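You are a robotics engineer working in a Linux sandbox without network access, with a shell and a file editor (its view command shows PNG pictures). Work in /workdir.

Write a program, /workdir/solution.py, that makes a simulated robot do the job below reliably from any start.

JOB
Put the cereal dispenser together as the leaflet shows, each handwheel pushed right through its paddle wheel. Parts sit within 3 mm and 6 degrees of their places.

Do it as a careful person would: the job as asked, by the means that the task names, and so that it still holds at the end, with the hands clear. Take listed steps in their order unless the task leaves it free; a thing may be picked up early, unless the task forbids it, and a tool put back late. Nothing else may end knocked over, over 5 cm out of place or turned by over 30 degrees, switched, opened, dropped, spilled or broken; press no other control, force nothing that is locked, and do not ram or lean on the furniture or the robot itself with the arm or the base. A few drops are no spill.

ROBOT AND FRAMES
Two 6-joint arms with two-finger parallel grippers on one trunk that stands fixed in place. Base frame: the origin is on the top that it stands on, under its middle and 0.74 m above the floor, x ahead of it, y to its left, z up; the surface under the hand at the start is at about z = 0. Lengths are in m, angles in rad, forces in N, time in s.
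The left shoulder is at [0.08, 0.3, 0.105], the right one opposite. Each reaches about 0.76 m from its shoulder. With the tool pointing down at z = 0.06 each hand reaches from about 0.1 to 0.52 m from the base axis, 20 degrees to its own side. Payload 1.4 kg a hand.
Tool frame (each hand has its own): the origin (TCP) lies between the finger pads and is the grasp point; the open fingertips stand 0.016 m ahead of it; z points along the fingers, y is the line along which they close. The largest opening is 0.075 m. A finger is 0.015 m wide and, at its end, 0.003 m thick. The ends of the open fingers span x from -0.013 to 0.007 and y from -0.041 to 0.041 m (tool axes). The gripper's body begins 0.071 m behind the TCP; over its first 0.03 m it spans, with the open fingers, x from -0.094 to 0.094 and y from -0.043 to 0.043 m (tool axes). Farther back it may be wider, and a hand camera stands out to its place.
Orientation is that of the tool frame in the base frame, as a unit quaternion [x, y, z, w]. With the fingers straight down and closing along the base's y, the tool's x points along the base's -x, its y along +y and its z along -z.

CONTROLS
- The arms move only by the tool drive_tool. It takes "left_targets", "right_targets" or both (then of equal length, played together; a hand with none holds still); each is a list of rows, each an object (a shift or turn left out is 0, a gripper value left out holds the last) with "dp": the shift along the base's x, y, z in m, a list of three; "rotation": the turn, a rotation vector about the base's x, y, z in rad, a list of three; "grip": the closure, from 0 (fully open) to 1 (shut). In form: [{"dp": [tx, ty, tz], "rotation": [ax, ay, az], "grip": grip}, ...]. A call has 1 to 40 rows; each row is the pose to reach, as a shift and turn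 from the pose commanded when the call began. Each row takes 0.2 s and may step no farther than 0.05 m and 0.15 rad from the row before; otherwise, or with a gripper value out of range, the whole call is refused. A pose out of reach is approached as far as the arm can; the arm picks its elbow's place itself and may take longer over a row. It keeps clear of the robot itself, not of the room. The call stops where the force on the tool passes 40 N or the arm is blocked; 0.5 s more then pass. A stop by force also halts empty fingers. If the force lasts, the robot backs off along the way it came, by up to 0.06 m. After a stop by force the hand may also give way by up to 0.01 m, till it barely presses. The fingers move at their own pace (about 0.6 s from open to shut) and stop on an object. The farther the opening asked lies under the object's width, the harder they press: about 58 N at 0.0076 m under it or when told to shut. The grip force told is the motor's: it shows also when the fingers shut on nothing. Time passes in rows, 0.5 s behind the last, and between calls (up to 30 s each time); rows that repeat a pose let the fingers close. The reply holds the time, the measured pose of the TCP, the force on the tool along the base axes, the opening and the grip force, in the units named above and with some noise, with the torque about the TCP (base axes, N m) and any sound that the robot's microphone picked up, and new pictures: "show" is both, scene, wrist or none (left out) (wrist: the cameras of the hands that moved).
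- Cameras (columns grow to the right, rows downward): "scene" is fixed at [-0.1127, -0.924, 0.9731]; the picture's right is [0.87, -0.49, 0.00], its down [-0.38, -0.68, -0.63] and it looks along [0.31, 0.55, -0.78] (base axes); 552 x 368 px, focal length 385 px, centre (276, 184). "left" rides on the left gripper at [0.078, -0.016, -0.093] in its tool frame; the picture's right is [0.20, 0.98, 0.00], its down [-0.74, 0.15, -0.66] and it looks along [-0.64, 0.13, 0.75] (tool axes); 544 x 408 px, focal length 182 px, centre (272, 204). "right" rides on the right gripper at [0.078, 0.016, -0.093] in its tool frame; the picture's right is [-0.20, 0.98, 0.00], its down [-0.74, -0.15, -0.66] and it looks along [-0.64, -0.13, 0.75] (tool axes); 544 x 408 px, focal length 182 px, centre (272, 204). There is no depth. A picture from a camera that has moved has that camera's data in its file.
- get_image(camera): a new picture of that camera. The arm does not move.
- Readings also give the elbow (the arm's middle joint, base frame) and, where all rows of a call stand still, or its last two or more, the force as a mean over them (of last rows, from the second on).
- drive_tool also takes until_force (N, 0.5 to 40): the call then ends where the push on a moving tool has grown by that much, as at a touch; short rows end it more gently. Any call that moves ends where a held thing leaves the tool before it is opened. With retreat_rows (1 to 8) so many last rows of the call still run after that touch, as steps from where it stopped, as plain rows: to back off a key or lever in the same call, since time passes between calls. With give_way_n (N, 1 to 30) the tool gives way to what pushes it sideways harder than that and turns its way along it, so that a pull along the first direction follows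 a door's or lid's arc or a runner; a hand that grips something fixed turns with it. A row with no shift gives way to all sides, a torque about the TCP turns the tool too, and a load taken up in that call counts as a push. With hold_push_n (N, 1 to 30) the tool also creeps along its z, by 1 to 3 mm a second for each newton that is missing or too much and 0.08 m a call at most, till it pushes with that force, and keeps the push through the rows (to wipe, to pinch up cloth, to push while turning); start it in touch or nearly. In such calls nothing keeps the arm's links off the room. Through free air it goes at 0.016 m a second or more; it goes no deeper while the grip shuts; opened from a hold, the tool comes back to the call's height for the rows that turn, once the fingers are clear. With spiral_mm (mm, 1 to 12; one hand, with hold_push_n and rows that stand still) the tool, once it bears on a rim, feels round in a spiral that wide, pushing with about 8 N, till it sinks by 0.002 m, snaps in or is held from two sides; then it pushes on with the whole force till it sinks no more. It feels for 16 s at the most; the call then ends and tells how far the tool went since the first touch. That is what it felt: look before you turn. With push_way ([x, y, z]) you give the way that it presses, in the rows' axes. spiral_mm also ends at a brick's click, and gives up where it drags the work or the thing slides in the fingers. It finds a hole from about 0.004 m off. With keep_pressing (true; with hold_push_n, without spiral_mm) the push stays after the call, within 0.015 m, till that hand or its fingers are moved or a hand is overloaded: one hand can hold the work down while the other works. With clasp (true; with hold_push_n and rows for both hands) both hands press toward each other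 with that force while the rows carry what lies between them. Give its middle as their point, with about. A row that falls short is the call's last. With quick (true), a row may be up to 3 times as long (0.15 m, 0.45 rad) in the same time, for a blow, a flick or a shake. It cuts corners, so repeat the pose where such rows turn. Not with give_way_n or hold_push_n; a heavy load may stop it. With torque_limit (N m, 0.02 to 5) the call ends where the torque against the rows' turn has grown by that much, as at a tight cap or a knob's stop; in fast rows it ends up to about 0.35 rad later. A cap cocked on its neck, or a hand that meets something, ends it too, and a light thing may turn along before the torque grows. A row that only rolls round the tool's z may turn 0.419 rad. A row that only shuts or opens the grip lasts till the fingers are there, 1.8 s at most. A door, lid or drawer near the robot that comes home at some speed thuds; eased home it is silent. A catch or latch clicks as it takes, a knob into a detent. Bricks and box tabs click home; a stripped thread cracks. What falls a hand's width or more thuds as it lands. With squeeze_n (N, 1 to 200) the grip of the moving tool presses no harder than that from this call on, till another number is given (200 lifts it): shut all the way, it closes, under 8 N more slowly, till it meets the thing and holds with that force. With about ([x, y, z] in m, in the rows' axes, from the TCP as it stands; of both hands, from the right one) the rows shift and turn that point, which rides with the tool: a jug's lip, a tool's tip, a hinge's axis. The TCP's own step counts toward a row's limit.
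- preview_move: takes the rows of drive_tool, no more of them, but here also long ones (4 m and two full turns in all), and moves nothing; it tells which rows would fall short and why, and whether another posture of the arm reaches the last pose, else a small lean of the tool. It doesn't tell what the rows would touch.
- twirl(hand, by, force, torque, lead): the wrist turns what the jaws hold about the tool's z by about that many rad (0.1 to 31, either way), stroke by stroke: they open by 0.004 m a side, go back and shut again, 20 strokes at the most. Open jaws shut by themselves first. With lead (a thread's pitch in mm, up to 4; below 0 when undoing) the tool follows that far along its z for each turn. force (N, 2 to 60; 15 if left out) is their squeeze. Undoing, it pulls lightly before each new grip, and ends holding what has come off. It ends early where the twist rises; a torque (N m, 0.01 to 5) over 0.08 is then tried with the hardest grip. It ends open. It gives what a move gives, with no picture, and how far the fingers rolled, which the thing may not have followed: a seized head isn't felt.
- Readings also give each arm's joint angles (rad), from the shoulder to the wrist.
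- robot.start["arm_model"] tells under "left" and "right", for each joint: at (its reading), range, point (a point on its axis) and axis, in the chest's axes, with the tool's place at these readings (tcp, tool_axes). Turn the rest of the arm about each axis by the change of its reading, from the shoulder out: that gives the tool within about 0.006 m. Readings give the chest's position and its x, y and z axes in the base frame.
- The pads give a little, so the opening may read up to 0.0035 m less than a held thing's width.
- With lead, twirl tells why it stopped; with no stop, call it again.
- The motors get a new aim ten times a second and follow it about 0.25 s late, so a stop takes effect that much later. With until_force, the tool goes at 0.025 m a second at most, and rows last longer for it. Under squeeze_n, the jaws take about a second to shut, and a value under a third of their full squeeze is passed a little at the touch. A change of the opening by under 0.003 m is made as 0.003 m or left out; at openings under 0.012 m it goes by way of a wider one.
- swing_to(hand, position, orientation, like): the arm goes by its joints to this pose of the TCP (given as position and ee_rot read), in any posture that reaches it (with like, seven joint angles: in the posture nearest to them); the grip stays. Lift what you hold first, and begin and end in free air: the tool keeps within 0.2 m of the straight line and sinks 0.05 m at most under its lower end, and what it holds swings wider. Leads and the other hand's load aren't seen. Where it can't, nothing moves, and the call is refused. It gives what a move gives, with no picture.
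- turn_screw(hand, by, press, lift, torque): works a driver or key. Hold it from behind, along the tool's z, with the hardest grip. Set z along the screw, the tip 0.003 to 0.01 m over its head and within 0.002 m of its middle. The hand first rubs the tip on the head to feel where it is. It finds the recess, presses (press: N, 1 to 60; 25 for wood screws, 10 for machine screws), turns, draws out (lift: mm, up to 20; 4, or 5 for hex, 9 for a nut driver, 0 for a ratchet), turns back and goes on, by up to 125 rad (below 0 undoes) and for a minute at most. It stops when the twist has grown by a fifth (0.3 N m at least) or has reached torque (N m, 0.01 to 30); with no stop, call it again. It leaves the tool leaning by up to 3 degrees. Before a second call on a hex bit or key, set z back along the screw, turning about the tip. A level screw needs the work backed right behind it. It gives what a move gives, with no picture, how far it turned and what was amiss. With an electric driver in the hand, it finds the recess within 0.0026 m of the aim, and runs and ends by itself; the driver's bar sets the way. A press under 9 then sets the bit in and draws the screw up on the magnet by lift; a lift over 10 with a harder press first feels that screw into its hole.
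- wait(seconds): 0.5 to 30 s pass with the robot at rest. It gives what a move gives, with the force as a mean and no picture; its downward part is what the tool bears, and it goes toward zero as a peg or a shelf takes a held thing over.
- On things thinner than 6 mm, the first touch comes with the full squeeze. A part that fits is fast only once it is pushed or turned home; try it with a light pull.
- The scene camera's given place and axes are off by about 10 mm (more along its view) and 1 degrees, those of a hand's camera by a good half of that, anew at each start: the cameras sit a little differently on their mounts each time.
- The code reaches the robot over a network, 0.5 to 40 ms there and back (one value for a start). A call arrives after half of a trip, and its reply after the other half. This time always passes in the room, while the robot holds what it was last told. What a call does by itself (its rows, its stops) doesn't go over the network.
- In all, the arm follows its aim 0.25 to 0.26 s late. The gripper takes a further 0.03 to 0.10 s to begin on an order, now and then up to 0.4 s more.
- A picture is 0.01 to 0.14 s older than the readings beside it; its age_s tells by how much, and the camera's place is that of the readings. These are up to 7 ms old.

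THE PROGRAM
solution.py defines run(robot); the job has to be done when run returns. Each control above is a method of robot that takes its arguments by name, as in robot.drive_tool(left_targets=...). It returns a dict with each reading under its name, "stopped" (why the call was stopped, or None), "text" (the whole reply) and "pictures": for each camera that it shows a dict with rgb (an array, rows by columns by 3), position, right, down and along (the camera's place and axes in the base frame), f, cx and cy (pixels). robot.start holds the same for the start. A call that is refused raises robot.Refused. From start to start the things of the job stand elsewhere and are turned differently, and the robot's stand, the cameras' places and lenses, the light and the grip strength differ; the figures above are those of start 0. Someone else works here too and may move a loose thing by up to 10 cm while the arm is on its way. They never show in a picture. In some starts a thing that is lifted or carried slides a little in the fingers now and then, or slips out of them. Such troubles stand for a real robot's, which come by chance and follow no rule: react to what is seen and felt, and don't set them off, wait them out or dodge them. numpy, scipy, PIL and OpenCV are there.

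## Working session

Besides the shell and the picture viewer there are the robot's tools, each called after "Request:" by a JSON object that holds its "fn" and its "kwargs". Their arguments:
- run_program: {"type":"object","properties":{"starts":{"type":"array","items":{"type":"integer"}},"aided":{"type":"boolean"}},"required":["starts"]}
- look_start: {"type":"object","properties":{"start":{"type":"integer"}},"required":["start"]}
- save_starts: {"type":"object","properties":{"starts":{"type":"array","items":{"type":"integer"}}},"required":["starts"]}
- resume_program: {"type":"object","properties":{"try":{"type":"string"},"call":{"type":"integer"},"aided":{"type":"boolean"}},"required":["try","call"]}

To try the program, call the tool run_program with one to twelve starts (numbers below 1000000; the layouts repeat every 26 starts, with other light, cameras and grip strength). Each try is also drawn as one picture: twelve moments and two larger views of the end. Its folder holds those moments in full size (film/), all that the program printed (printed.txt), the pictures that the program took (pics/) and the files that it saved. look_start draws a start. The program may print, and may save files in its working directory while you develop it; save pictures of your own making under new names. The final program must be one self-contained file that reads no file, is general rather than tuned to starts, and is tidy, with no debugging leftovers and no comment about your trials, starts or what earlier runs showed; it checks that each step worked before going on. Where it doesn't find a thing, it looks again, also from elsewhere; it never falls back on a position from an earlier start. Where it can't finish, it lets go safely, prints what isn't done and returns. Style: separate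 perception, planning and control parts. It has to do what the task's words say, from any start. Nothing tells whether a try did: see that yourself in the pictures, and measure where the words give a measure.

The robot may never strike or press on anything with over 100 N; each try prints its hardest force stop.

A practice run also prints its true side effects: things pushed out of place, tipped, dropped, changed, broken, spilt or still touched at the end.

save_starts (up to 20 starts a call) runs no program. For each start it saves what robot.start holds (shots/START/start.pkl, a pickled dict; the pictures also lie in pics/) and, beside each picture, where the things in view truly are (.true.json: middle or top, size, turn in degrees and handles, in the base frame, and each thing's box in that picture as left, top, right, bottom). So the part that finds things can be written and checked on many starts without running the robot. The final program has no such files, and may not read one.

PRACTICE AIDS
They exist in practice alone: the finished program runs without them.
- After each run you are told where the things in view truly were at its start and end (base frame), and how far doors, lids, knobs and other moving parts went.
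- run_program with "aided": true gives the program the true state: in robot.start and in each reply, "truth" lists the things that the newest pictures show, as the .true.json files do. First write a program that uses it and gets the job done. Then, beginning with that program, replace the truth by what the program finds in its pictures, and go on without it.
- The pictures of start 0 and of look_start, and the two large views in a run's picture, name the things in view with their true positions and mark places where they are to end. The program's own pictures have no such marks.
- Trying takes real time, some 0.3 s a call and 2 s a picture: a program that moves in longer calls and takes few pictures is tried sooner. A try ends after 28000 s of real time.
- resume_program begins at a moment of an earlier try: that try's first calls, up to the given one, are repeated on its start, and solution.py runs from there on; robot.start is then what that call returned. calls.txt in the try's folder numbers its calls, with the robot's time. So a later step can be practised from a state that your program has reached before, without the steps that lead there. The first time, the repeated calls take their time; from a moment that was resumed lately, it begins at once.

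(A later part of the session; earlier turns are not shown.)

```bash
cd /workdir && cat src/k_plan.py
```

```text
# ======================================================================================
# Planning: how to hold a part
# ======================================================================================

LEAST_GAP, LEAST_ROOM, LIFT = 5 * MM, 0.06, 0.025 * UP


class Place:
    """A pose for a part, with the way along which it comes out and the parts that it sits on or in."""

    def __init__(self, pose, way=LIFT, supports=()):
        self.pose, self.way, self.supports = pose, way, tuple(supports)


class Hold:
    """A way for a hand to hold a part at a place. The empty hand comes and goes by the shift back."""

    def __init__(self, hand, grasp, place, tool, back, cost):
        self.hand, self.grasp, self.place, self.tool, self.back, self.cost = hand, grasp, place, tool, back, cost


def reaches(world, hand, kind, place, grasps, taking):
    """The tool poses of each grasp's variants at a place (or a stack of them), and how awkward each is."""
    slants = kind.slants if taking and not place.supports else np.zeros(1)
    tips = at(z=14) @ turned(rot_x(slants)) @ at(z=-14)
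    variants = kind.symmetries[:, None] @ np.array([g.pose for g in grasps])[:, None, None] @ tips
    tools = place.pose[..., None, None, None, :, :] @ variants
    q, lifted = (joints_for(hand, pose) for pose in (tools, shifted(tools, place.way)))
    spare = np.minimum(world.tools[hand].spare(q), world.tools[hand].spare(lifted))
    costs = (np.array([g.cost for g in grasps])[:, None, None] + np.abs(slants) / (8 * DEG)
             + 2 * ramp(spare, 0.25, LEAST_ROOM) ** 2 + 0.6 * (q[..., 4] - np.pi / 2) ** 2 + 0.05 * q[..., 5] ** 2)
    for failed, gravity in world.setbacks:
        unlike = (apart(tools, failed.tool) / 0.03) ** 2 + (angle_between(tools, failed.tool) / (20 * DEG)) ** 2
        costs += (failed.hand == hand) * gravity * np.exp(-unlike)
    costs[(spare < LEAST_ROOM * min(grasps[0].margins, world.caution)) | (tools[..., 2, 2] > -0.2)] = np.inf
    return tools.reshape(tools.shape[:-4] + (-1, 4, 4)), costs.reshape(costs.shape[:-2] + (-1,))


def holds(world, hand, part, place, room, grasps, taking):
    """The best hold for each of the grasps that the hand can use at a place. The room has the part there."""
    found = {}
    if not grasps:
        return found
    tools, costs = reaches(world, hand, part.kind, place, grasps, taking)
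    openings = np.array([g.opening if taking else g.release() for g in grasps])
    top = carry(place.pose, part.kind.skin)[:, 2].max()
    for opening in set(openings):
        which, variant = np.nonzero(np.isfinite(costs) & (openings == opening)[:, None])
        if not len(which):
            continue
        tool, body = tools[which, variant], Body(world.tools[hand], room, opening)
        rise = np.maximum(top - carry(tool, [[0, 0, 0.016]])[:, :, 2], 0) + 0.012
        backs = [rise * UP, rise * tool[:, :3, 2] / np.minimum(tool[:, 2:3, 2], -0.5)]
        if part.kind.tipped(place.pose):
            backs.append(0 * rise + 0.04 * place.pose[:3, 2] + 0.015 * UP)
        for back in backs:
            q = joints_for(hand, np.stack([shifted(tool, shift) for shift in (0, back / 2, back, place.way / 2, place.way)]))
            gap = body.clearance(q.reshape(-1, 6), (part,) + place.supports).reshape(5, -1).min(0)
            spare = body.spare(q[2])
            total = costs[which, variant] + 3 * ramp(gap, 0.012, LEAST_GAP) ** 2 + ramp(spare, 0.15, 0.03)
            for k in np.flatnonzero((gap > LEAST_GAP * min(grasps[0].margins, world.caution)) & (spare > 0.03)):
                grasp = grasps[which[k]]
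                if grasp not in found or total[k] < found[grasp].cost:
                    found[grasp] = Hold(hand, grasp, place, tool[k], back[k], total[k])
    return found


# ======================================================================================
# Planning: the leaflet's steps, and what to move next
# ======================================================================================

GENTLY, FIRMLY = ((2.2, 2.5), (3.2, 2.5), (4.2, 2.5)), ((2, 5), (3.5, 8), (5, 11))


class Seat:
    """Where a part belongs on its support. It comes in against the way, engaging over the last depth of it.

    Till it is snug, the hand feels round in spirals, each with a radius and an aim beyond the seat; a part that has
    none is set between rails. The hand lets go if no more than the slack is left. All is in millimetres.
    """

    def __init__(self, part, support, local, way, depth, feels=GENTLY, snug=3.0, slack=4.0):
        self.part, self.support, self.local = part, support, local
        self.way, self.depth, self.feels, self.snug, self.slack = (np.array(size) * MM for size in (way, depth, feels, snug, slack))
        self.shallow, self.attempts, self.suspect, self.sound = depth < 10, 0, False, False
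        self.play = spread((1, 1, 0.4), (0.4, 15 if "wheel" in part.name else 0.4, 0.07 / part.kind.radius))

    def taken(self):
        return self.support is None or self.part.parent is self.support.part

    def pose(self, site=None):
        """The pose as the parts under it stand now, or with the stand at another site."""
        if self.support is None:
            return self.part.pose() if site is None else site
        real = site is None and self.support.taken()
        return (self.support.part.pose() if real else self.support.pose(site)) @ self.local

    def direction(self):
        return self.pose()[:3, :3] @ unit(self.way)

    def pose_at(self, gap):
        return shifted(self.pose(), gap * self.direction())

    def stages(self):
        """Gaps to reach in turn, past the rim and home, each with the shortfalls that count as snug and as enough."""
        past_rim = (self.depth - 4 * MM, 1.2 * MM, 3 * MM) if self.shallow else (self.depth - 7 * MM, 2.8 * MM, 3.5 * MM)
        return past_rim, (0.0, self.snug, self.slack)

    def next_aim(self):
        """Where to try next, across the way: in the middle at first and now and then, else to one side after another."""
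        self.attempts += 1
        across = np.linalg.svd(self.direction()[None])[2][1:]
        return (self.attempts % 4 != 1) * 2.4 * MM * rot_z(2.3 * self.attempts)[:2, 0] @ across

    def off_centre(self):
        """How far the play of the parts under it has shifted the seat sideways."""
        return (self.pose() - self.pose(self.place().supports[-1].pose()))[:3, 3] * [1, 1, 0]

    def misfit(self, gap):
        """How far the part's leading end is off its pose at that gap: across the way at most, and along it."""
        skin, along = self.part.kind.skin, self.direction()
        heights = skin @ unit(self.way)
        leading = skin[heights < heights.min() + 8 * MM]
        errors = carry(self.part.pose(), leading) - carry(self.pose_at(gap), leading)
        return norm(errors - np.outer(errors @ along, along)).max(), (np.mean(errors @ along) + np.max(errors @ along)) / 2

    def fault(self):
        """How far the part sits off its seat, as a share of what can be told from a fit; a wheel may have any spin."""
        error = offset(self.local, self.part.local)
        error[4] *= "wheel" not in self.part.name
        error[:2] *= 0.6 if self.part.kind.shape.clear or self.support.part.kind.shape.clear else 1
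        perched = self.misfit(0.0)[1] / (0.5 * self.depth) if self.shallow else 0.0
        return max(norm(error[:3]) / (3 * MM), norm(error[3:]) / (6 * DEG), perched)

    def place(self, site=None):
        pose, supports, seat = self.pose(site), [], self.support
        while seat:
            supports, seat = supports + [seat.part], seat.support
        return Place(pose, pose[:3, :3] @ self.way, supports)


def leaflet_seats(world):
    """The seats in the leaflet's order; the stand's x runs from its orange label to its green one."""
    def twins(name):
        return sorted(world.named(name), key=lambda part: carry(inverse(stand.part.pose()), part.middle())[0])

    def coloured(name):
        return world.named("orange " + name) + world.named("green " + name)

    stand = Seat(world.named("stand")[0], None, at(), (0, 0, 0), 0)
    tray = Seat(world.named("tray")[0], stand, at(z=16), (0, 0, 20), 5, (), slack=2.7)
    bridge = Seat(world.named("bridge")[0], stand, at(z=116), (0, 0, 29), 20)
    chutes = [Seat(part, bridge, at(x, 0, -10), (0, 0, 25), 16) for part, x in zip(twins("chute"), (-WINDOW_X, WINDOW_X))]
    paddles = [Seat(part, chute, at(z=51), (0, 0, 42), 22) for part, chute in zip(twins("paddle wheel"), chutes)]
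    wheels = [Seat(part, chute, at(0, -10.3, HOLE_Z), (0, -70, 0), 61, FIRMLY, 2.0)
              for part, chute in zip(coloured("handwheel"), chutes)]
    hoppers = [Seat(part, chute, at(z=60), (0, 0, 17), 6, GENTLY, 2.5, 3) for part, chute in zip(twins("hopper"), chutes)]
    lids = [Seat(part, hopper, at(z=123), (0, 0, 16), 7, GENTLY, 2.5, 3) for part, hopper in zip(coloured("lid"), hoppers)]
    return [tray, bridge] + chutes + paddles + wheels + hoppers + lids


class Move:
    """Taking a part and putting it on its seat or, with none, on the table, where the onward hold takes it again."""

    def __init__(self, part, take, put, seat=None, onward=None):
        self.part, self.take, self.put, self.seat, self.onward = part, take, put, seat, onward
        self.cost = take.cost + put.cost


PARKED = {"left": posture("left", 65 * DEG, np.array(0.25), np.array(0.23), 25 * DEG),
          "right": posture("right", -95 * DEG, np.array(0.3), np.array(0.23), 25 * DEG)}
SITES = frame(np.mgrid[0.28:0.345:0.015, -0.34:-0.11:0.02, 0:1].reshape(3, -1, 1).transpose(1, 2, 0),
              rot_z(np.array([-98, -90, -82]) * DEG)).reshape(-1, 4, 4)
LOOKOUTS = np.array([  # distance from the shoulder's axis, height, pitch
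    (140, 180, 15), (200, 200, 20), (280, 190, 10), (360, 190, 10), (250, 300, 40), (350, 300, 35), (280, 380, 60)]) * [MM, MM, DEG]
TABLE_SPOTS = np.mgrid[0.1:0.45:0.02, -0.8:0.38:0.02, 0:1].reshape(3, -1, 1).transpose(1, 2, 0)
UNREACHABLE, MOST_MOVES, SPACING = 12.0, 4, 0.016


def other(hand):
    return "left" if hand == "right" else "right"


class Planner:
    def __init__(self, world):
        self.world, self.seats = world, leaflet_seats(world)
        self.stand = self.seats[0].support.part
        self.site = self.reviewed = None

    def open_seats(self):
        return [seat for seat in self.seats if not seat.taken()]

    def room(self, layout, hand, idle=None):
        idle = PARKED[other(hand)] if idle is None else idle
        return Room(layout, self.world.rests + arm_boxes(other(hand), idle))

    def holds(self, part, place, layout, taking, grasps=None):
        """For each hand, the best hold for each grasp."""
        return {hand: holds(self.world, hand, part, place, self.room({**layout, part: place.pose}, hand),
                            list(part.kind.grasps if grasps is None else grasps[hand]), taking) for hand in SIDES}

    def source(self, part, layout):
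        """Where a part is. One that hangs in its seat has to come out by the seat's way, and the stand is not lifted."""
        if part is self.stand:
            return Place(layout[part], 0 * UP)
        for seat in self.seats:
            place = seat.place()
            if seat.part.kind is part.kind and seat.support.taken() and apart(place.pose, layout[part]) < seat.depth + 0.02:
                return Place(layout[part], place.way, place.supports)
        return Place(layout[part])

    def present_hold(self, part):
        """How a part is held now, in the form in which holds are planned."""
        grasp = Grasp(inverse(part.local), part.grasp.width, part.grasp.opening, margins=0.4)
        hold = Hold(part.parent.hand, grasp, Place(part.pose()), part.parent.pose(), 0 * UP, 0.0)
        return {hold.hand: {grasp: hold}, other(hold.hand): {}}

    def as_held(self, move):
        """The hold at the end of a move, now that the part is in the fingers, or None if it is not possible."""
        place = move.seat.place() if move.seat else move.put.place
        puts = self.holds(move.part, place, self.world.layout(), False, self.present_hold(move.part))
        return next(iter(puts[move.put.hand].values()), None)

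    def direct(self, part, goal, layout, seat=None):
        if part.held():
            takes = self.present_hold(part)
            puts = self.holds(part, goal, layout, False, takes)
            return [Move(part, takes[hand][grasp], put, seat) for hand in SIDES for grasp, put in puts[hand].items()]
        puts = self.holds(part, goal, layout, False)
        takes = self.holds(part, self.source(part, layout), layout, True, puts)
        moves = [Move(part, take, puts[hand][grasp], seat) for hand in SIDES for grasp, take in takes[hand].items()]
        return sorted(moves, key=lambda move: move.cost)

    def layout_before(self, seat, layout, site=None):
        """How things will stand when it is this seat's turn."""
        earlier = self.seats[:self.seats.index(seat)]
        moved = {} if site is None else {self.stand: site}
        return {**layout, **moved, **{s.part: s.pose(site) for s in earlier if site is not None or not s.taken()}}

    def spots(self, part, layout, keep_free):
        """Poses in which the part can lie on the table, and a cost for how near they are to other things.

        Parts that are left out of the layout could be cleared away, at a cost.
        """
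        kind = part.kind
        lies = kind.lies[:1] + [kind.nearest_lie(part.pose())] * int(kind.tipped(part.pose()))
        step = (10 if kind.radius > 0.1 else 22.5) * DEG
        poses = np.concatenate([frame(TABLE_SPOTS, rot_z(kind.headings(lie, step))).reshape(-1, 4, 4) @ lie for lie in lies])
        fixed = [box for hand in SIDES for box in arm_boxes(hand, PARKED[hand])]
        room = Room({p: pose for p, pose in layout.items() if p is not part}, self.world.rests + fixed + keep_free)
        gaps = room.floor_gaps(carry(poses, kind.skin)).min(1)
        poses, costs = poses[gaps > SPACING], 2.5 * ramp(gaps[gaps > SPACING], 0.06, SPACING) ** 2
        for p, pose in self.world.layout().items():
            if p not in layout and p is not part:
                costs += 2 * (Room({p: pose}, []).floor_gaps(carry(poses, kind.skin)).min(1) < SPACING + 0.01)
        return poses, costs

    def keep_free(self, part):
        """The table around the stand, where no part is to be set down; tall ones keep farther off."""
        margin = 45 if part.kind.middle[2] > 0.05 else 5
        here, site = self.stand.pose(), self.seats[0].support.pose(self.site)
        return [(here @ at(z=10), (145, 67, 10)), (site @ at(0, -margin, 10), (140 + margin, 62 + 2 * margin, 10))]

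    def rough_costs(self, part, poses, partners, taking):
        """The least cost at each pose, by reach alone, of a hold together with its partner at the other end."""
        best = np.full(len(poses), np.inf)
        for hand, paired in partners.items():
            grasps = sorted(paired, key=lambda grasp: paired[grasp].cost)[:10]
            near = np.flatnonzero(norm((poses[:, :3, 3] - arm_root(hand))[:, :2]) < 0.62)
            for rows in np.array_split(near, len(near) // 200 + 1) if grasps and len(near) else []:
                costs = reaches(self.world, hand, part.kind, Place(poses[rows]), grasps, taking)[1].min(-1)
                best[rows] = np.minimum(best[rows], (costs + [paired[g].cost for g in grasps]).min(-1))
        return best

    def set_aside(self, seat, layout, keep_free=()):
        """Moves that lay a part on the table where it can be taken to its seat from, the best first."""
        part = seat.part
        if part.times_moved >= MOST_MOVES and not part.held():
            return []
        source = Place(part.pose()) if part.held() else self.source(part, layout)
        takes = self.present_hold(part) if part.held() else self.holds(part, source, layout, True)
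        later = self.layout_before(seat, layout, self.site)
        finals = self.holds(part, seat.place(self.site), later, False)
        poses, costs = self.spots(part, layout, self.keep_free(part) + list(keep_free))
        costs += 2 * apart(poses, source.pose) + 2 * apart(poses, seat.pose(self.site))
        costs[(apart(poses, source.pose) < 0.03) & (angle_between(poses, source.pose) < 15 * DEG) & (not part.held())] = np.inf
        totals = costs + self.rough_costs(part, poses, takes, False)
        totals[np.isfinite(totals)] += self.rough_costs(part, poses[np.isfinite(totals)], finals, True)
        moves = []
        for _ in range(120):
            k = np.argmin(totals) if len(totals) else None
            if k is None or totals[k] > min([move.cost + 0.3 for move in moves], default=1e9):
                break
            totals[(apart(poses, poses[k]) < 0.03) & (angle_between(poses, poses[k]) < 12 * DEG)] += 0.5
            totals[k], spot = np.inf, Place(poses[k])
            again = self.holds(part, spot, later, True, finals)
            onward = min((Move(part, hold, finals[hand][grasp]) for hand in SIDES for grasp, hold in again[hand].items()),
                         key=lambda move: move.cost, default=None)
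            for hand, puts in self.holds(part, spot, layout, False, takes).items() if onward else []:
                for grasp, put in puts.items():
                    moves.append(Move(part, takes[hand][grasp], put, onward=onward.take))
                    moves[-1].cost += onward.cost + costs[k]
        return sorted(moves, key=lambda move: move.cost)

    def lay_down(self, part):
        """Moves that only get a held part safely onto the table."""
        layout, takes = self.world.layout(), self.present_hold(part)
        poses, costs = self.spots(part, layout, [])
        costs += 3 * apart(poses, part.pose()) + self.rough_costs(part, poses, takes, False)
        for pose in poses[np.argsort(costs)[:40]]:
            for hand, puts in self.holds(part, Place(pose), layout, False, takes).items():
                yield from (Move(part, takes[hand][grasp], put) for grasp, put in puts.items())

    def site_cost(self, site, takers, bound=np.inf):
        """How awkward the rest of the job is with the stand at this site; a part may have to change hands first."""
        total = 0.0
        for seat in self.open_seats()[::-1]:
            if total < bound:
                found = self.holds(seat.part, seat.place(site), self.layout_before(seat, {}, site), False)
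                total += min([hold.cost + 6 * max(hold.cost - 1.2, 0) + 2.5 * (hand not in takers[seat])
                              for hand in SIDES for hold in found[hand].values()] + [UNREACHABLE])
        return total

    def in_the_way(self, site, layout):
        """The seats whose parts lie where the stand would pass on its way to the site."""
        sweep = Room({}, [(blend(self.stand.pose(), site, share) @ at(z=10), (140, 62, 10)) for share in (0.3, 0.65, 1.0)])
        return [seat for seat in self.open_seats() if seat.part in layout
                and sweep.gaps(carry(layout[seat.part], seat.part.kind.skin) * [1, 1, 0]).min() < 0.012]

    def choose_site(self, layout):
        """Where the stand should be for the hands to work on it with ease, or None if it may as well stay."""
        here = self.stand.pose()
        takers = {seat: [hand for hand, found in self.holds(seat.part, Place(seat.part.pose()), {}, True).items() if found]
                  for seat in self.open_seats()}
        least, best = self.site_cost(here, takers) - 2.5, None
        sites = SITES[Room({}, self.world.rests).floor_gaps(carry(SITES, self.stand.kind.skin)).min(1) > 0.012]
        efforts = [20 * apart(site, here) + 6 * angle_between(site, here) + 2 * len(self.in_the_way(site, layout)) for site in sites]
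        for k in np.argsort(efforts)[:60]:
            cost = efforts[k] + self.site_cost(sites[k], takers, least - efforts[k] - 1)
            if cost < least - 1:
                least, best = cost + 0.7, sites[k]
        return best

    def shift_stand(self, layout):
        """Moves that bring the stand to a handy site, or clear its way there."""
        here = self.stand.pose()
        if self.stand.times_moved >= MOST_MOVES:
            self.site = None
        elif self.reviewed is None or apart(here, self.reviewed) > 0.015 or angle_between(here, self.reviewed) > 5 * DEG:
            self.reviewed, self.site = here, self.choose_site(layout)
        if self.site is not None:
            blockers, slide = self.in_the_way(self.site, layout), Place(self.site, 0 * UP)
            for seat in blockers:
                yield from self.set_aside(seat, layout)[:3]
            if blockers:
                yield from self.make_way(self.set_aside(blockers[0], self.bare(blockers[0].part)))
            else:
                yield from self.direct(self.stand, slide, layout)[:4]
                yield from self.make_way(self.direct(self.stand, slide, self.bare(self.stand)))
        self.site = None

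    def bare(self, part):
        """The layout without the loose parts but this one."""
        loose = [seat.part for seat in self.open_seats() if seat.part is not part]
        return {p: pose for p, pose in self.world.layout().items() if p not in loose}

    def hinders(self, other, move):
        """Whether a loose part keeps a move from being made."""
        layout = {**self.bare(move.part), other: other.pose()}
        gap = Room({other: other.pose()}, []).floor_gaps(carry(move.put.place.pose, move.part.kind.skin)).min()
        return (move.onward and gap < SPACING + 0.002) or not all(
            holds(self.world, hold.hand, move.part, hold.place, self.room({**layout, move.part: hold.place.pose}, hold.hand),
                  [hold.grasp], hold is not move.put) for hold in (move.take, move.put, move.onward) if hold)

    def make_way(self, wanted):
        """Moves that clear away what hinders one of the wanted moves, the one that is least hindered first."""
        layout = self.world.layout()
        hindered = [([seat for seat in self.open_seats() if seat.part in layout and seat.part is not move.part
                      and self.hinders(seat.part, move)], move) for move in wanted[:10]]
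        for seats, move in sorted(hindered, key=lambda entry: len(entry[0]) + 9 * (not entry[0]))[:3]:
            half = np.abs(move.part.kind.skin).max(0) / MM + 60
            for seat in seats:
                yield from self.set_aside(seat, layout, [(hold.place.pose, half) for hold in (move.take, move.put)])[:2]

    def will_be_blocked(self, seat, layout):
        """Whether the growing dispenser would keep the hands from a part that is needed later."""
        later = self.layout_before(seat, layout)
        if self.direct(seat.part, seat.place(), later):
            return False
        takes = self.holds(seat.part, self.source(seat.part, layout), later, True)
        return min([hold.cost for hand in SIDES for hold in takes[hand].values()], default=UNREACHABLE) > 3.5

    def moves(self):
        """What could be moved next, the best first."""
        layout, seats = self.world.layout(), self.open_seats()
        first = seats[0]
        for seat in seats:
            if seat.part.held():
                if seat is first and self.stand.known:
                    yield from (move for move in self.direct(seat.part, seat.place(), layout, seat) if move.put.cost < 5)
                yield from self.set_aside(seat, layout)[:8]
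                yield from self.lay_down(seat.part)
                return
        if not (first.part.known and self.stand.known):
            return
        yield from self.shift_stand(layout)
        for seat in seats[1:]:
            if seat.part.known and self.will_be_blocked(seat, layout):
                yield from self.set_aside(seat, layout)[:3]
        direct = self.direct(first.part, first.place(), layout, first)
        yield from (move for move in direct if move.cost < 6)
        yield from sorted(self.set_aside(first, layout) + direct, key=lambda move: move.cost + 2 * (move.seat is None))[:8]
        bare = self.bare(first.part)
        yield from self.make_way(self.direct(first.part, first.place(), bare, first))
        yield from self.make_way(self.set_aside(first, bare))

    def has_routes(self, move):
        part, tool, layout = move.part, self.world.tools[move.put.hand], self.world.layout()
        joints = lambda hold, shift: joints_for(tool.hand, shifted(hold.tool, shift))
        empty = Body(tool, self.room(layout, tool.hand), move.take.grasp.opening)
        laden = Body(tool, self.room({p: pose for p, pose in layout.items() if p is not part}, tool.hand), move.take.grasp.width,
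                     carry(inverse(move.take.tool) @ move.take.place.pose, part.kind.skin))
        lifted = tool.joints() if part.held() else joints(move.take, move.take.place.way)
        return ((part is self.stand or Route(laden, lifted, joints(move.put, move.put.place.way)).find() is not None)
                and (part.held() or Route(empty, PARKED[tool.hand], joints(move.take, move.take.back)).find() is not None))

    def next_move(self):
        """The best move that the arms find their way for; with none at the usual margins, narrower ones are tried."""
        for self.world.caution in (1.0, 0.45):
            for move in filter(self.has_routes, islice(self.moves(), 40)):
                return move
        return None


def showing(world, hand, poses, points):
    """How well, from 0 to 1, each of some points shows to a hand's camera past the open fingers, from each tool pose."""
    mount, balls = world.cameras[hand].local, gripper_balls(hand, WIDEST)[:FINGER_COUNT + 11]
    seen, centres = carry(inverse(poses @ mount), points), carry(inverse(mount), balls[:, :3])
    hidden = np.any(unit(seen) @ unit(centres).T > np.cos((balls[:, 3] + 6 * MM) / norm(centres)), -1)
    return ramp(unit(seen)[..., 2], 0.6, 0.85) * np.minimum(0.25 / norm(seen), 1) * ~hidden


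def lookouts(world, points, weights, visited):
    """Hands and tool poses from which to look at weighted points, the best first; what has been looked at counts less."""
    ranked = []
    for hand, pose in visited:
        weights = weights * (1 - 0.8 * showing(world, hand, pose, points))
    for hand, tool in world.tools.items():
        body = Body(tool, Room(world.layout(), arm_boxes(other(hand), PARKED[other(hand)])), WIDEST)
        q = np.concatenate([posture(hand, azimuth * DEG, *LOOKOUTS.T) for azimuth in range(-110, 111, 15)])
        q = np.concatenate([q + [0, 0, 0, 0, lean, roll] for lean, roll in ((0, 0), (0, -1.2), (0, 1.2), (-0.5, 0), (0.5, 0))])
        poses = tool_pose(hand, q[(tool.spare(q) > 0.1) & (body.clearance(q) > 0.03)])
        merits = showing(world, hand, poses, points) ** 2 @ weights
        for earlier_hand, earlier in visited:
            merits *= ramp(apart(poses @ world.cameras[hand].local, earlier @ world.cameras[earlier_hand].local), -0.02, 0.2)
        ranked += [(merit, hand, pose) for merit, pose in zip(merits, poses)]
    return sorted(ranked, key=lambda entry: -entry[0])
```

```bash
cd /workdir && cat src/e_fit.py
```

```text
# ======================================================================================
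# Perception: pictures and the fitting of shapes to their edges
# ======================================================================================

class View:
    """A picture with its lens, how well each pixel matches each of the parts' colours, and its edges."""

    MARGIN = 64

    def __init__(self, picture):
        self.rgb = np.asarray(picture["rgb"], np.float32)
        self.f, self.centre = picture["f"], np.array([picture["cx"], picture["cy"]]) - 0.5
        self.size = np.array(self.rgb.shape[1::-1])
        axes = np.c_[picture["right"], picture["down"], picture["along"]]
        self.told_pose = frame(picture["position"], Rotation.from_matrix(axes).as_matrix())
        self.image = cv2.GaussianBlur(self.rgb, (0, 0), 0.6)
        self.logs = np.log(cv2.GaussianBlur(self.rgb, (0, 0), 0.9) + 8)
        self.colours = self.match_colours()
        self.cover_with(np.full(self.rgb.shape[:2], 9.0, np.float32))

    def cover_with(self, depths):
        """Takes the depth of the robot in each pixel; its own gripper is at zero."""
        self.cover, self.free = depths, (depths > 0).astype(np.float32)
        self.fields = {}

    def match_colours(self):
        r, g, b = cv2.split(self.logs)
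        blue, light = b - r, (r + g + b) / 3
        top = ((blue > 0.15) & (blue < 0.65) & (g > r) & (g < b + 0.03) & (light > 4.2))[::3, ::3]
        top_blue, top_light = (float(np.median(m[::3, ::3][top])) for m in (blue, light)) if top.sum() > 300 else (0.35, 4.9)
        vivid = ramp(r - np.minimum(g, b), 0.45, 0.75)
        yellowish = ramp((g - b) / np.maximum(r - b, 0.1), 0.2, 0.4)
        neutral = ramp(blue / top_blue, 0.75, 0.45) * ramp(np.maximum(r, g) - b, 0.4, 0.25)
        grey = ramp(np.maximum(np.maximum(r, g), b) - np.minimum(np.minimum(r, g), b), 0.5, 0.35)
        return {"red": vivid * (1 - yellowish),
                "orange": np.maximum(ramp(r - b, 0.7, 1.0), ramp(r - g, 0.24, 0.36) * ramp(r - b, 0.4, 0.55)) * yellowish,
                "green": ramp(g - np.maximum(r, b), 0.15, 0.35),
                "black": ramp(light - top_light, -0.45, -0.75) * grey,
                "finger": ramp(light - top_light, 0.0, -0.5) * grey,
                "white": neutral * ramp(light - top_light, -0.75, -0.35),
                "steel": neutral,
                "haze": ramp(blue / top_blue, 0.95, 0.7) * ramp(light - top_light, -0.6, -0.3) * grey}

    def field(self, colour):
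        """A padded, blurred map of edge directions (as doubled angles) and of the slope of a colour."""
        if "edges" not in self.fields:
            dx, dy = (cv2.Sobel(self.logs, cv2.CV_32F, *d, scale=0.125) for d in ((1, 0), (0, 1)))
            xx, xy, yy = (cv2.transform(m, np.ones((1, 3))) for m in (dx * dx, dx * dy, dy * dy))
            self.fields["edges"] = [m / (xx + yy + 2.5e-4) * self.free for m in (xx - yy, 2 * xy)]
        if colour not in self.fields:
            slopes = [cv2.Sobel(self.colours[colour], cv2.CV_32F, *d, scale=-0.6) * self.free for d in ((1, 0), (0, 1))]
            stack = cv2.GaussianBlur(cv2.merge(self.fields["edges"] + slopes), (0, 0), 1.4)
            self.fields[colour] = cv2.copyMakeBorder(stack, *[self.MARGIN] * 4, cv2.BORDER_CONSTANT)
        return self.fields[colour]

    def pixels(self, points):
        return self.f * points[..., :2] / np.maximum(points[..., 2:], 1e-3) + self.centre

    def rays(self, pixels):
        slopes = (np.asarray(pixels, float) - self.centre) / self.f
        return np.concatenate([slopes, np.ones_like(slopes[..., :1])], -1)

    @staticmethod
    def sample(image, pixels):
        grid = pixels.astype(np.float32).reshape(len(pixels), -1, 2)
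        values = cv2.remap(image, grid, None, cv2.INTER_LINEAR, borderMode=cv2.BORDER_REPLICATE)
        return values if pixels.ndim == 3 else values[:, 0]

    def shows(self, points):
        pixels = self.pixels(points)
        inside = (points[:, 2] > 0.02) & np.all((pixels > 2) & (pixels < self.size - 3), axis=1)
        columns, rows = np.round(pixels[inside]).astype(int).T
        inside[inside] = points[inside, 2] < self.cover[rows, columns]
        return inside

    def paint(self, image, triangles, value):
        """Fills triangles that are given in the camera's axes."""
        for corners in self.pixels(triangles[triangles[..., 2].min(1) > 0.01]):
            cv2.fillConvexPoly(image, np.round(corners).astype(np.int32), value)


class Screen:
    """Tells which points, in the camera's axes, lie behind a shape. A clear one veils other things from within, too."""

    def __init__(self, shape, pose, own=False):
        corners = carry(pose, shape.triangles)
        crossed = np.cross(corners[:, [1, 2, 0]], corners[:, [2, 0, 1]])
        volume = np.einsum("ij,ij->i", crossed[:, 0], corners[:, 0])
        facing = (np.abs(volume) if shape.clear and not own else -volume) > 1e-12
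        self.weights = (crossed[facing] / volume[facing, None, None]).transpose(1, 2, 0).astype(np.float32)
        self.middle = corners.reshape(-1, 3).mean(0)
        self.radius = norm(corners.reshape(-1, 3) - self.middle).max()

    def hides(self, points, slack=0.7 * MM):
        hidden, distance = np.zeros(len(points), bool), norm(points)
        near = (points @ self.middle / distance) ** 2 > self.middle @ self.middle - self.radius ** 2
        if near.any() and self.weights.size:
            a, b, c = (points[near] * (1 - slack / distance[near, None])).astype(np.float32) @ self.weights
            hidden[near] = np.any((np.minimum(np.minimum(a, b), c) >= 0) & (a + b + c > 1), axis=1)
        return hidden


class Contour:
    """Points along the edges of a shape that the camera should see, with the edges found near them."""

    SPACING = 3.0

    def __init__(self, view, shape, pose, screens, most=260):
        self.view, self.shape = view, shape
        a, b = carry(pose, shape.edges[:, 0]), carry(pose, shape.edges[:, 1])
        left, right = (shape.edges[:, k] @ pose[:3, :3].T for k in (2, 3))
        facing = np.stack([np.sum(n * (a + b), 1) for n in (left, right)])
        outline = facing.prod(0) < 0
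        wanted = (outline | ((facing.min(0) < 0) & ~shape.outline_only)) & (np.maximum(a[:, 2], b[:, 2]) > 0.02)
        ends = [np.clip(view.pixels(p), -150, view.size + 150) for p in (a, b)]
        length = norm(ends[0] - ends[1]) * wanted
        spacing = max(self.SPACING, length.sum() / (2.5 * most))
        steps = np.where(length > 0.25 * spacing, np.maximum(np.round(length / spacing), 1), 0).astype(int)
        edge = np.repeat(np.arange(len(a)), steps)
        share = (np.arange(len(edge)) - np.repeat(np.cumsum(steps) - steps, steps) + 0.5) / steps[edge]
        points = a[edge] + share[:, None] * (b - a)[edge]
        own = Screen(shape, pose, own=True)
        unhidden = ~own.hides(points)
        keep = unhidden & view.shows(points)
        plane = np.cross(a, b)
        plane *= np.where(np.sum(plane * (left + right), 1) < 0, -1, 1)[:, None]
        normals = unit(plane[edge, :2])
        both = left + right
        crest = unit(np.where(outline[:, None], plane, both))
        bevels = shape.bevels[:len(a)]
        rounding = bevels[:, None] * (crest - both / np.maximum(1 + np.sum(left * right, 1), 0.3)[:, None])
        step_out = np.c_[normals, np.zeros(len(edge))] * points[:, 2:] / view.f
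        for screen in screens:
            keep[keep] = ~(screen.hides(points[keep]) | screen.hides((points + 2 * step_out)[keep], 3 * MM))
        self.share_seen = keep.sum() / max(unhidden.sum(), 1)
        self.edge, self.points, self.normals = edge[keep], (points + rounding[edge])[keep], normals[keep]
        self.outline, self.directions = outline[self.edge], unit(shape.edges[self.edge, 1] - shape.edges[self.edge, 0])
        self.outer = self.outline & ~own.hides((points + 1.5 * step_out)[keep] * 50)
        vague = (bevels * ~outline)[self.edge] * view.f / self.points[:, 2]
        self.length = np.minimum(length / np.maximum(steps, 1) / self.SPACING, 1.5)[self.edge] / (1 + (vague / 2) ** 2)
        self.pixels = view.pixels(self.points)

    def slopes(self, normals=None):
        """How far each point moves across its edge, in pixels, for a twist in the camera's axes."""
        normals, depth = self.normals if normals is None else normals, self.points[:, 2:]
        along = np.c_[normals, -np.sum(normals * self.points[:, :2], 1) / depth[:, 0]] * self.view.f / depth
        return np.c_[along, np.cross(self.points, along)]

    def likeness(self, shifts):
        """A rough measure of how well the contour suits the picture at each of these shifts."""
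        rows = slice(None, None, max(1, len(self.points) // 80))
        field, (nx, ny) = self.view.field(self.shape.colour), self.normals[rows].T
        spots = np.round(self.pixels[rows]).astype(int) + self.view.MARGIN
        index = (spots @ [1, field.shape[1]])[:, None] + shifts @ [1, field.shape[1]]
        wanted = np.c_[nx * nx - ny * ny, 2 * nx * ny, self.normals[rows] * self.outer[rows, None]]
        total = (field.reshape(-1, 4)[index] @ wanted[:, :, None].astype(np.float32))[..., 0].mean(0)
        return total * self.length.sum()

    def search(self, reach, most=4):
        """Finds the picture's edges near each point, and how well each suits the shape."""
        view, count = self.view, len(self.points)
        offsets = np.arange(-reach - 1.5, reach + 1.6, 0.5)
        grid = self.pixels[:, None] + offsets[:, None] * self.normals[:, None]
        tangent = self.normals[:, None, ::-1] * [1, -1]
        profile = sum(view.sample(view.image, grid + k * tangent) for k in (-1, 0, 1)) / 3
        order = np.arange(count)
        together = (self.edge[:, None] == self.edge) & (np.abs(order[:, None] - order) <= (4 if self.shape.clear else 1))
        pooled = together.sum(1)
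        profile = ((together / pooled[:, None]).astype(np.float32) @ profile.reshape(count, -1)).reshape(profile.shape)
        change, third = profile[:, 2:] - profile[:, :-2], np.full(3, 1 / 3, np.float32)
        strength = np.sqrt(np.maximum(2 * change ** 2 @ third - (change @ third) ** 2, 0))
        floor = (0.9 + 0.006 * profile[:, 2:-2] @ third) * (0.4 + 1.3 / np.sqrt(pooled))[:, None]
        mid, before, after = strength[:, 1:-1], strength[:, :-2], strength[:, 2:]
        ratio = mid / floor
        merit = np.where((mid > before) & (mid >= after), ramp(ratio, 0.6, 1.2) * ratio / (ratio + 1.5), 0)
        place = offsets[2:-2] + 0.25 * (before - after) / np.minimum(before - 2 * mid + after, -1e-6)
        spots, out = grid[:, 2:-2], 1.6 * self.normals[:, None]
        merit *= view.sample(view.free, spots + out) * view.sample(view.free, spots - out)
        colours = np.array(self.shape.edge_colours)[self.edge]
        for colour in set(colours) & set(view.colours):
            rows = colours == colour
            inner, outer = (view.sample(view.colours[colour], (spots + k * out)[rows]) for k in (-1, 1))
            border = self.outer if colour == self.shape.colour else self.outline
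            suits = np.where(border[rows, None], inner * (1 - 0.7 * outer), 0.6 * np.maximum(inner, outer))
            least = {"steel": 0.35, "black": 0.3, "haze": 0.7}.get(colour, 0.1)
            merit[rows] *= least + (1 - least) * suits
        best = np.argsort(-merit, 1)[:, :most]
        self.offsets, self.merits = np.take_along_axis(place, best, 1), np.take_along_axis(merit, best, 1)

    def found(self):
        """For each point, the merit of the edge that lies right on it."""
        return np.max(self.merits * np.exp(-0.5 * (self.offsets / 0.9) ** 2), 1)


def shift_grid(reach, most=12):
    steps = np.unique(np.round(np.linspace(-reach, reach, 2 * int(min(reach / 1.5, most)) + 1))).astype(int)
    return np.stack(np.meshgrid(steps, steps), -1).reshape(-1, 2)


class Fit:
    """Brings a shape's edges onto the picture's.

    The shape is expected at a pose in the camera's axes, and off it by a twist with the covariance
    doubt. That twist is root @ unknowns, the unknowns being standard normal beforehand.
    """

    def __init__(self, view, shape, expected, doubt, screens, aligned=False):
        self.view, self.shape, self.expected, self.screens = view, shape, expected, screens
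        self.root = np.linalg.cholesky(doubt)
        self.unknowns, self.information, self.scatter = np.zeros(6), np.eye(6), np.eye(6)
        self.support = self.size = self.evidence = 0.0
        self.proofs, self.unproven = np.zeros(3), np.zeros(3, bool)
        if self.trace():
            self.slide(aligned)
        if self.trace() and self.blur() > 1.2:
            self.explore()
        for reach, widths in ((4, (1.5, 1.0)), (3, (0.8, 0.6, 0.6))):
            if self.trace():
                self.search(reach)
                self.unknowns = self.climb(self.unknowns[None], widths)[0][0]
        if self.trace():
            self.judge()

    def judge(self):
        """Rates the result. One of the shape's axes is unproven if the edges that run across it are not found."""
        self.contour.search(2, 2)
        found, lengths = self.contour.found(), self.contour.length
        self.size = lengths.sum()
        self.support = found @ lengths / self.size
        self.evidence = self.size * (self.support - 0.15) - 0.5 * self.unknowns @ self.unknowns
        across = (1 - self.contour.directions ** 2) * lengths[:, None]
        self.proofs = (found - 0.15) @ across
        self.unproven = (across.sum(0) >= 10) & (found @ across < 0.4 * self.support * across.sum(0))

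    def likelihood(self):
        """What the picture alone tells of the twist, as an information matrix and vector."""
        back = np.linalg.inv(self.root)
        return back.T @ (self.information - np.eye(6)) @ back, back.T @ self.information @ self.unknowns

    def trace(self):
        self.pose = nudged(self.expected, self.root @ self.unknowns)
        self.contour = Contour(self.view, self.shape, self.pose, self.screens)
        self.twists = adjoint(self.pose) @ self.root
        self.slopes = self.contour.slopes() @ self.twists
        return len(self.slopes) > 5

    def blur(self):
        """How far, in pixels, the edges may still be from where they are traced."""
        return np.percentile(norm(self.slopes @ self.scatter), 80)

    def search(self, reach):
        self.contour.search(reach)
        self.targets = self.contour.offsets + (self.slopes @ self.unknowns)[:, None]

    def slide(self, aligned):
        """Where the whole contour may lie far off, first finds the shift that suits it."""
        count = len(self.slopes)
        drift = np.array([self.contour.slopes(np.tile(n, (count, 1))).mean(0) for n in np.eye(2)]) @ self.twists
        covariance = drift @ drift.T + 4 * np.eye(2)
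        reach = min(3 * np.sqrt(np.linalg.eigvalsh(covariance)[-1]), self.view.MARGIN - 1)
        if reach > 13:
            shifts, weights = shift_grid(3 if aligned else reach, 22), np.linalg.inv(covariance)
            best = shifts[np.argmax(self.contour.likeness(shifts) - 0.5 * np.sum(shifts @ weights * shifts, 1))]
            self.unknowns = drift.T @ weights @ best
            self.scatter = np.linalg.cholesky(np.eye(6) - drift.T @ weights @ drift)

    def weigh(self, tries, width, rows=slice(None)):
        misses = self.targets[rows] - (tries @ self.slopes[rows].T)[..., None]
        return self.contour.merits[rows] * np.exp(-0.5 * (misses / width) ** 2)

    def climb(self, tries, widths):
        for width in widths:
            weights = self.weigh(tries, width)
            weight = weights.max(2) * self.contour.length / max(width, 1.0) ** 2
            targets = self.targets[np.arange(len(self.targets)), weights.argmax(2)]
            weighted = self.slopes.T * weight[:, None]
            information = weighted @ self.slopes + np.eye(6)
            tries = np.linalg.solve(information, weighted @ targets[..., None])[..., 0]
        self.information = information[0]
        return tries, self.weigh(tries, widths[-1]).max(2) @ self.contour.length - 0.5 * np.sum(tries ** 2, 1)

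    def explore(self, draws=500, kept=12):
        blur = self.blur()
        self.search(int(np.clip(2.8 * blur, 4, 30)))
        tries = self.unknowns + np.random.default_rng(0).normal(size=(draws, 6)) @ self.scatter.T
        tries[0] = self.unknowns
        width, rows = float(np.clip(blur / 2.5, 1.2, 4)), slice(None, None, max(1, len(self.slopes) // 70))
        scores = self.weigh(tries, width, rows).max(2) @ self.contour.length[rows]
        scores[0] = np.inf
        tries, scores = self.climb(tries[np.argsort(-scores)[:kept]], np.geomspace(width, 0.8, 6))
        self.unknowns = tries[np.argmax(scores)]
```

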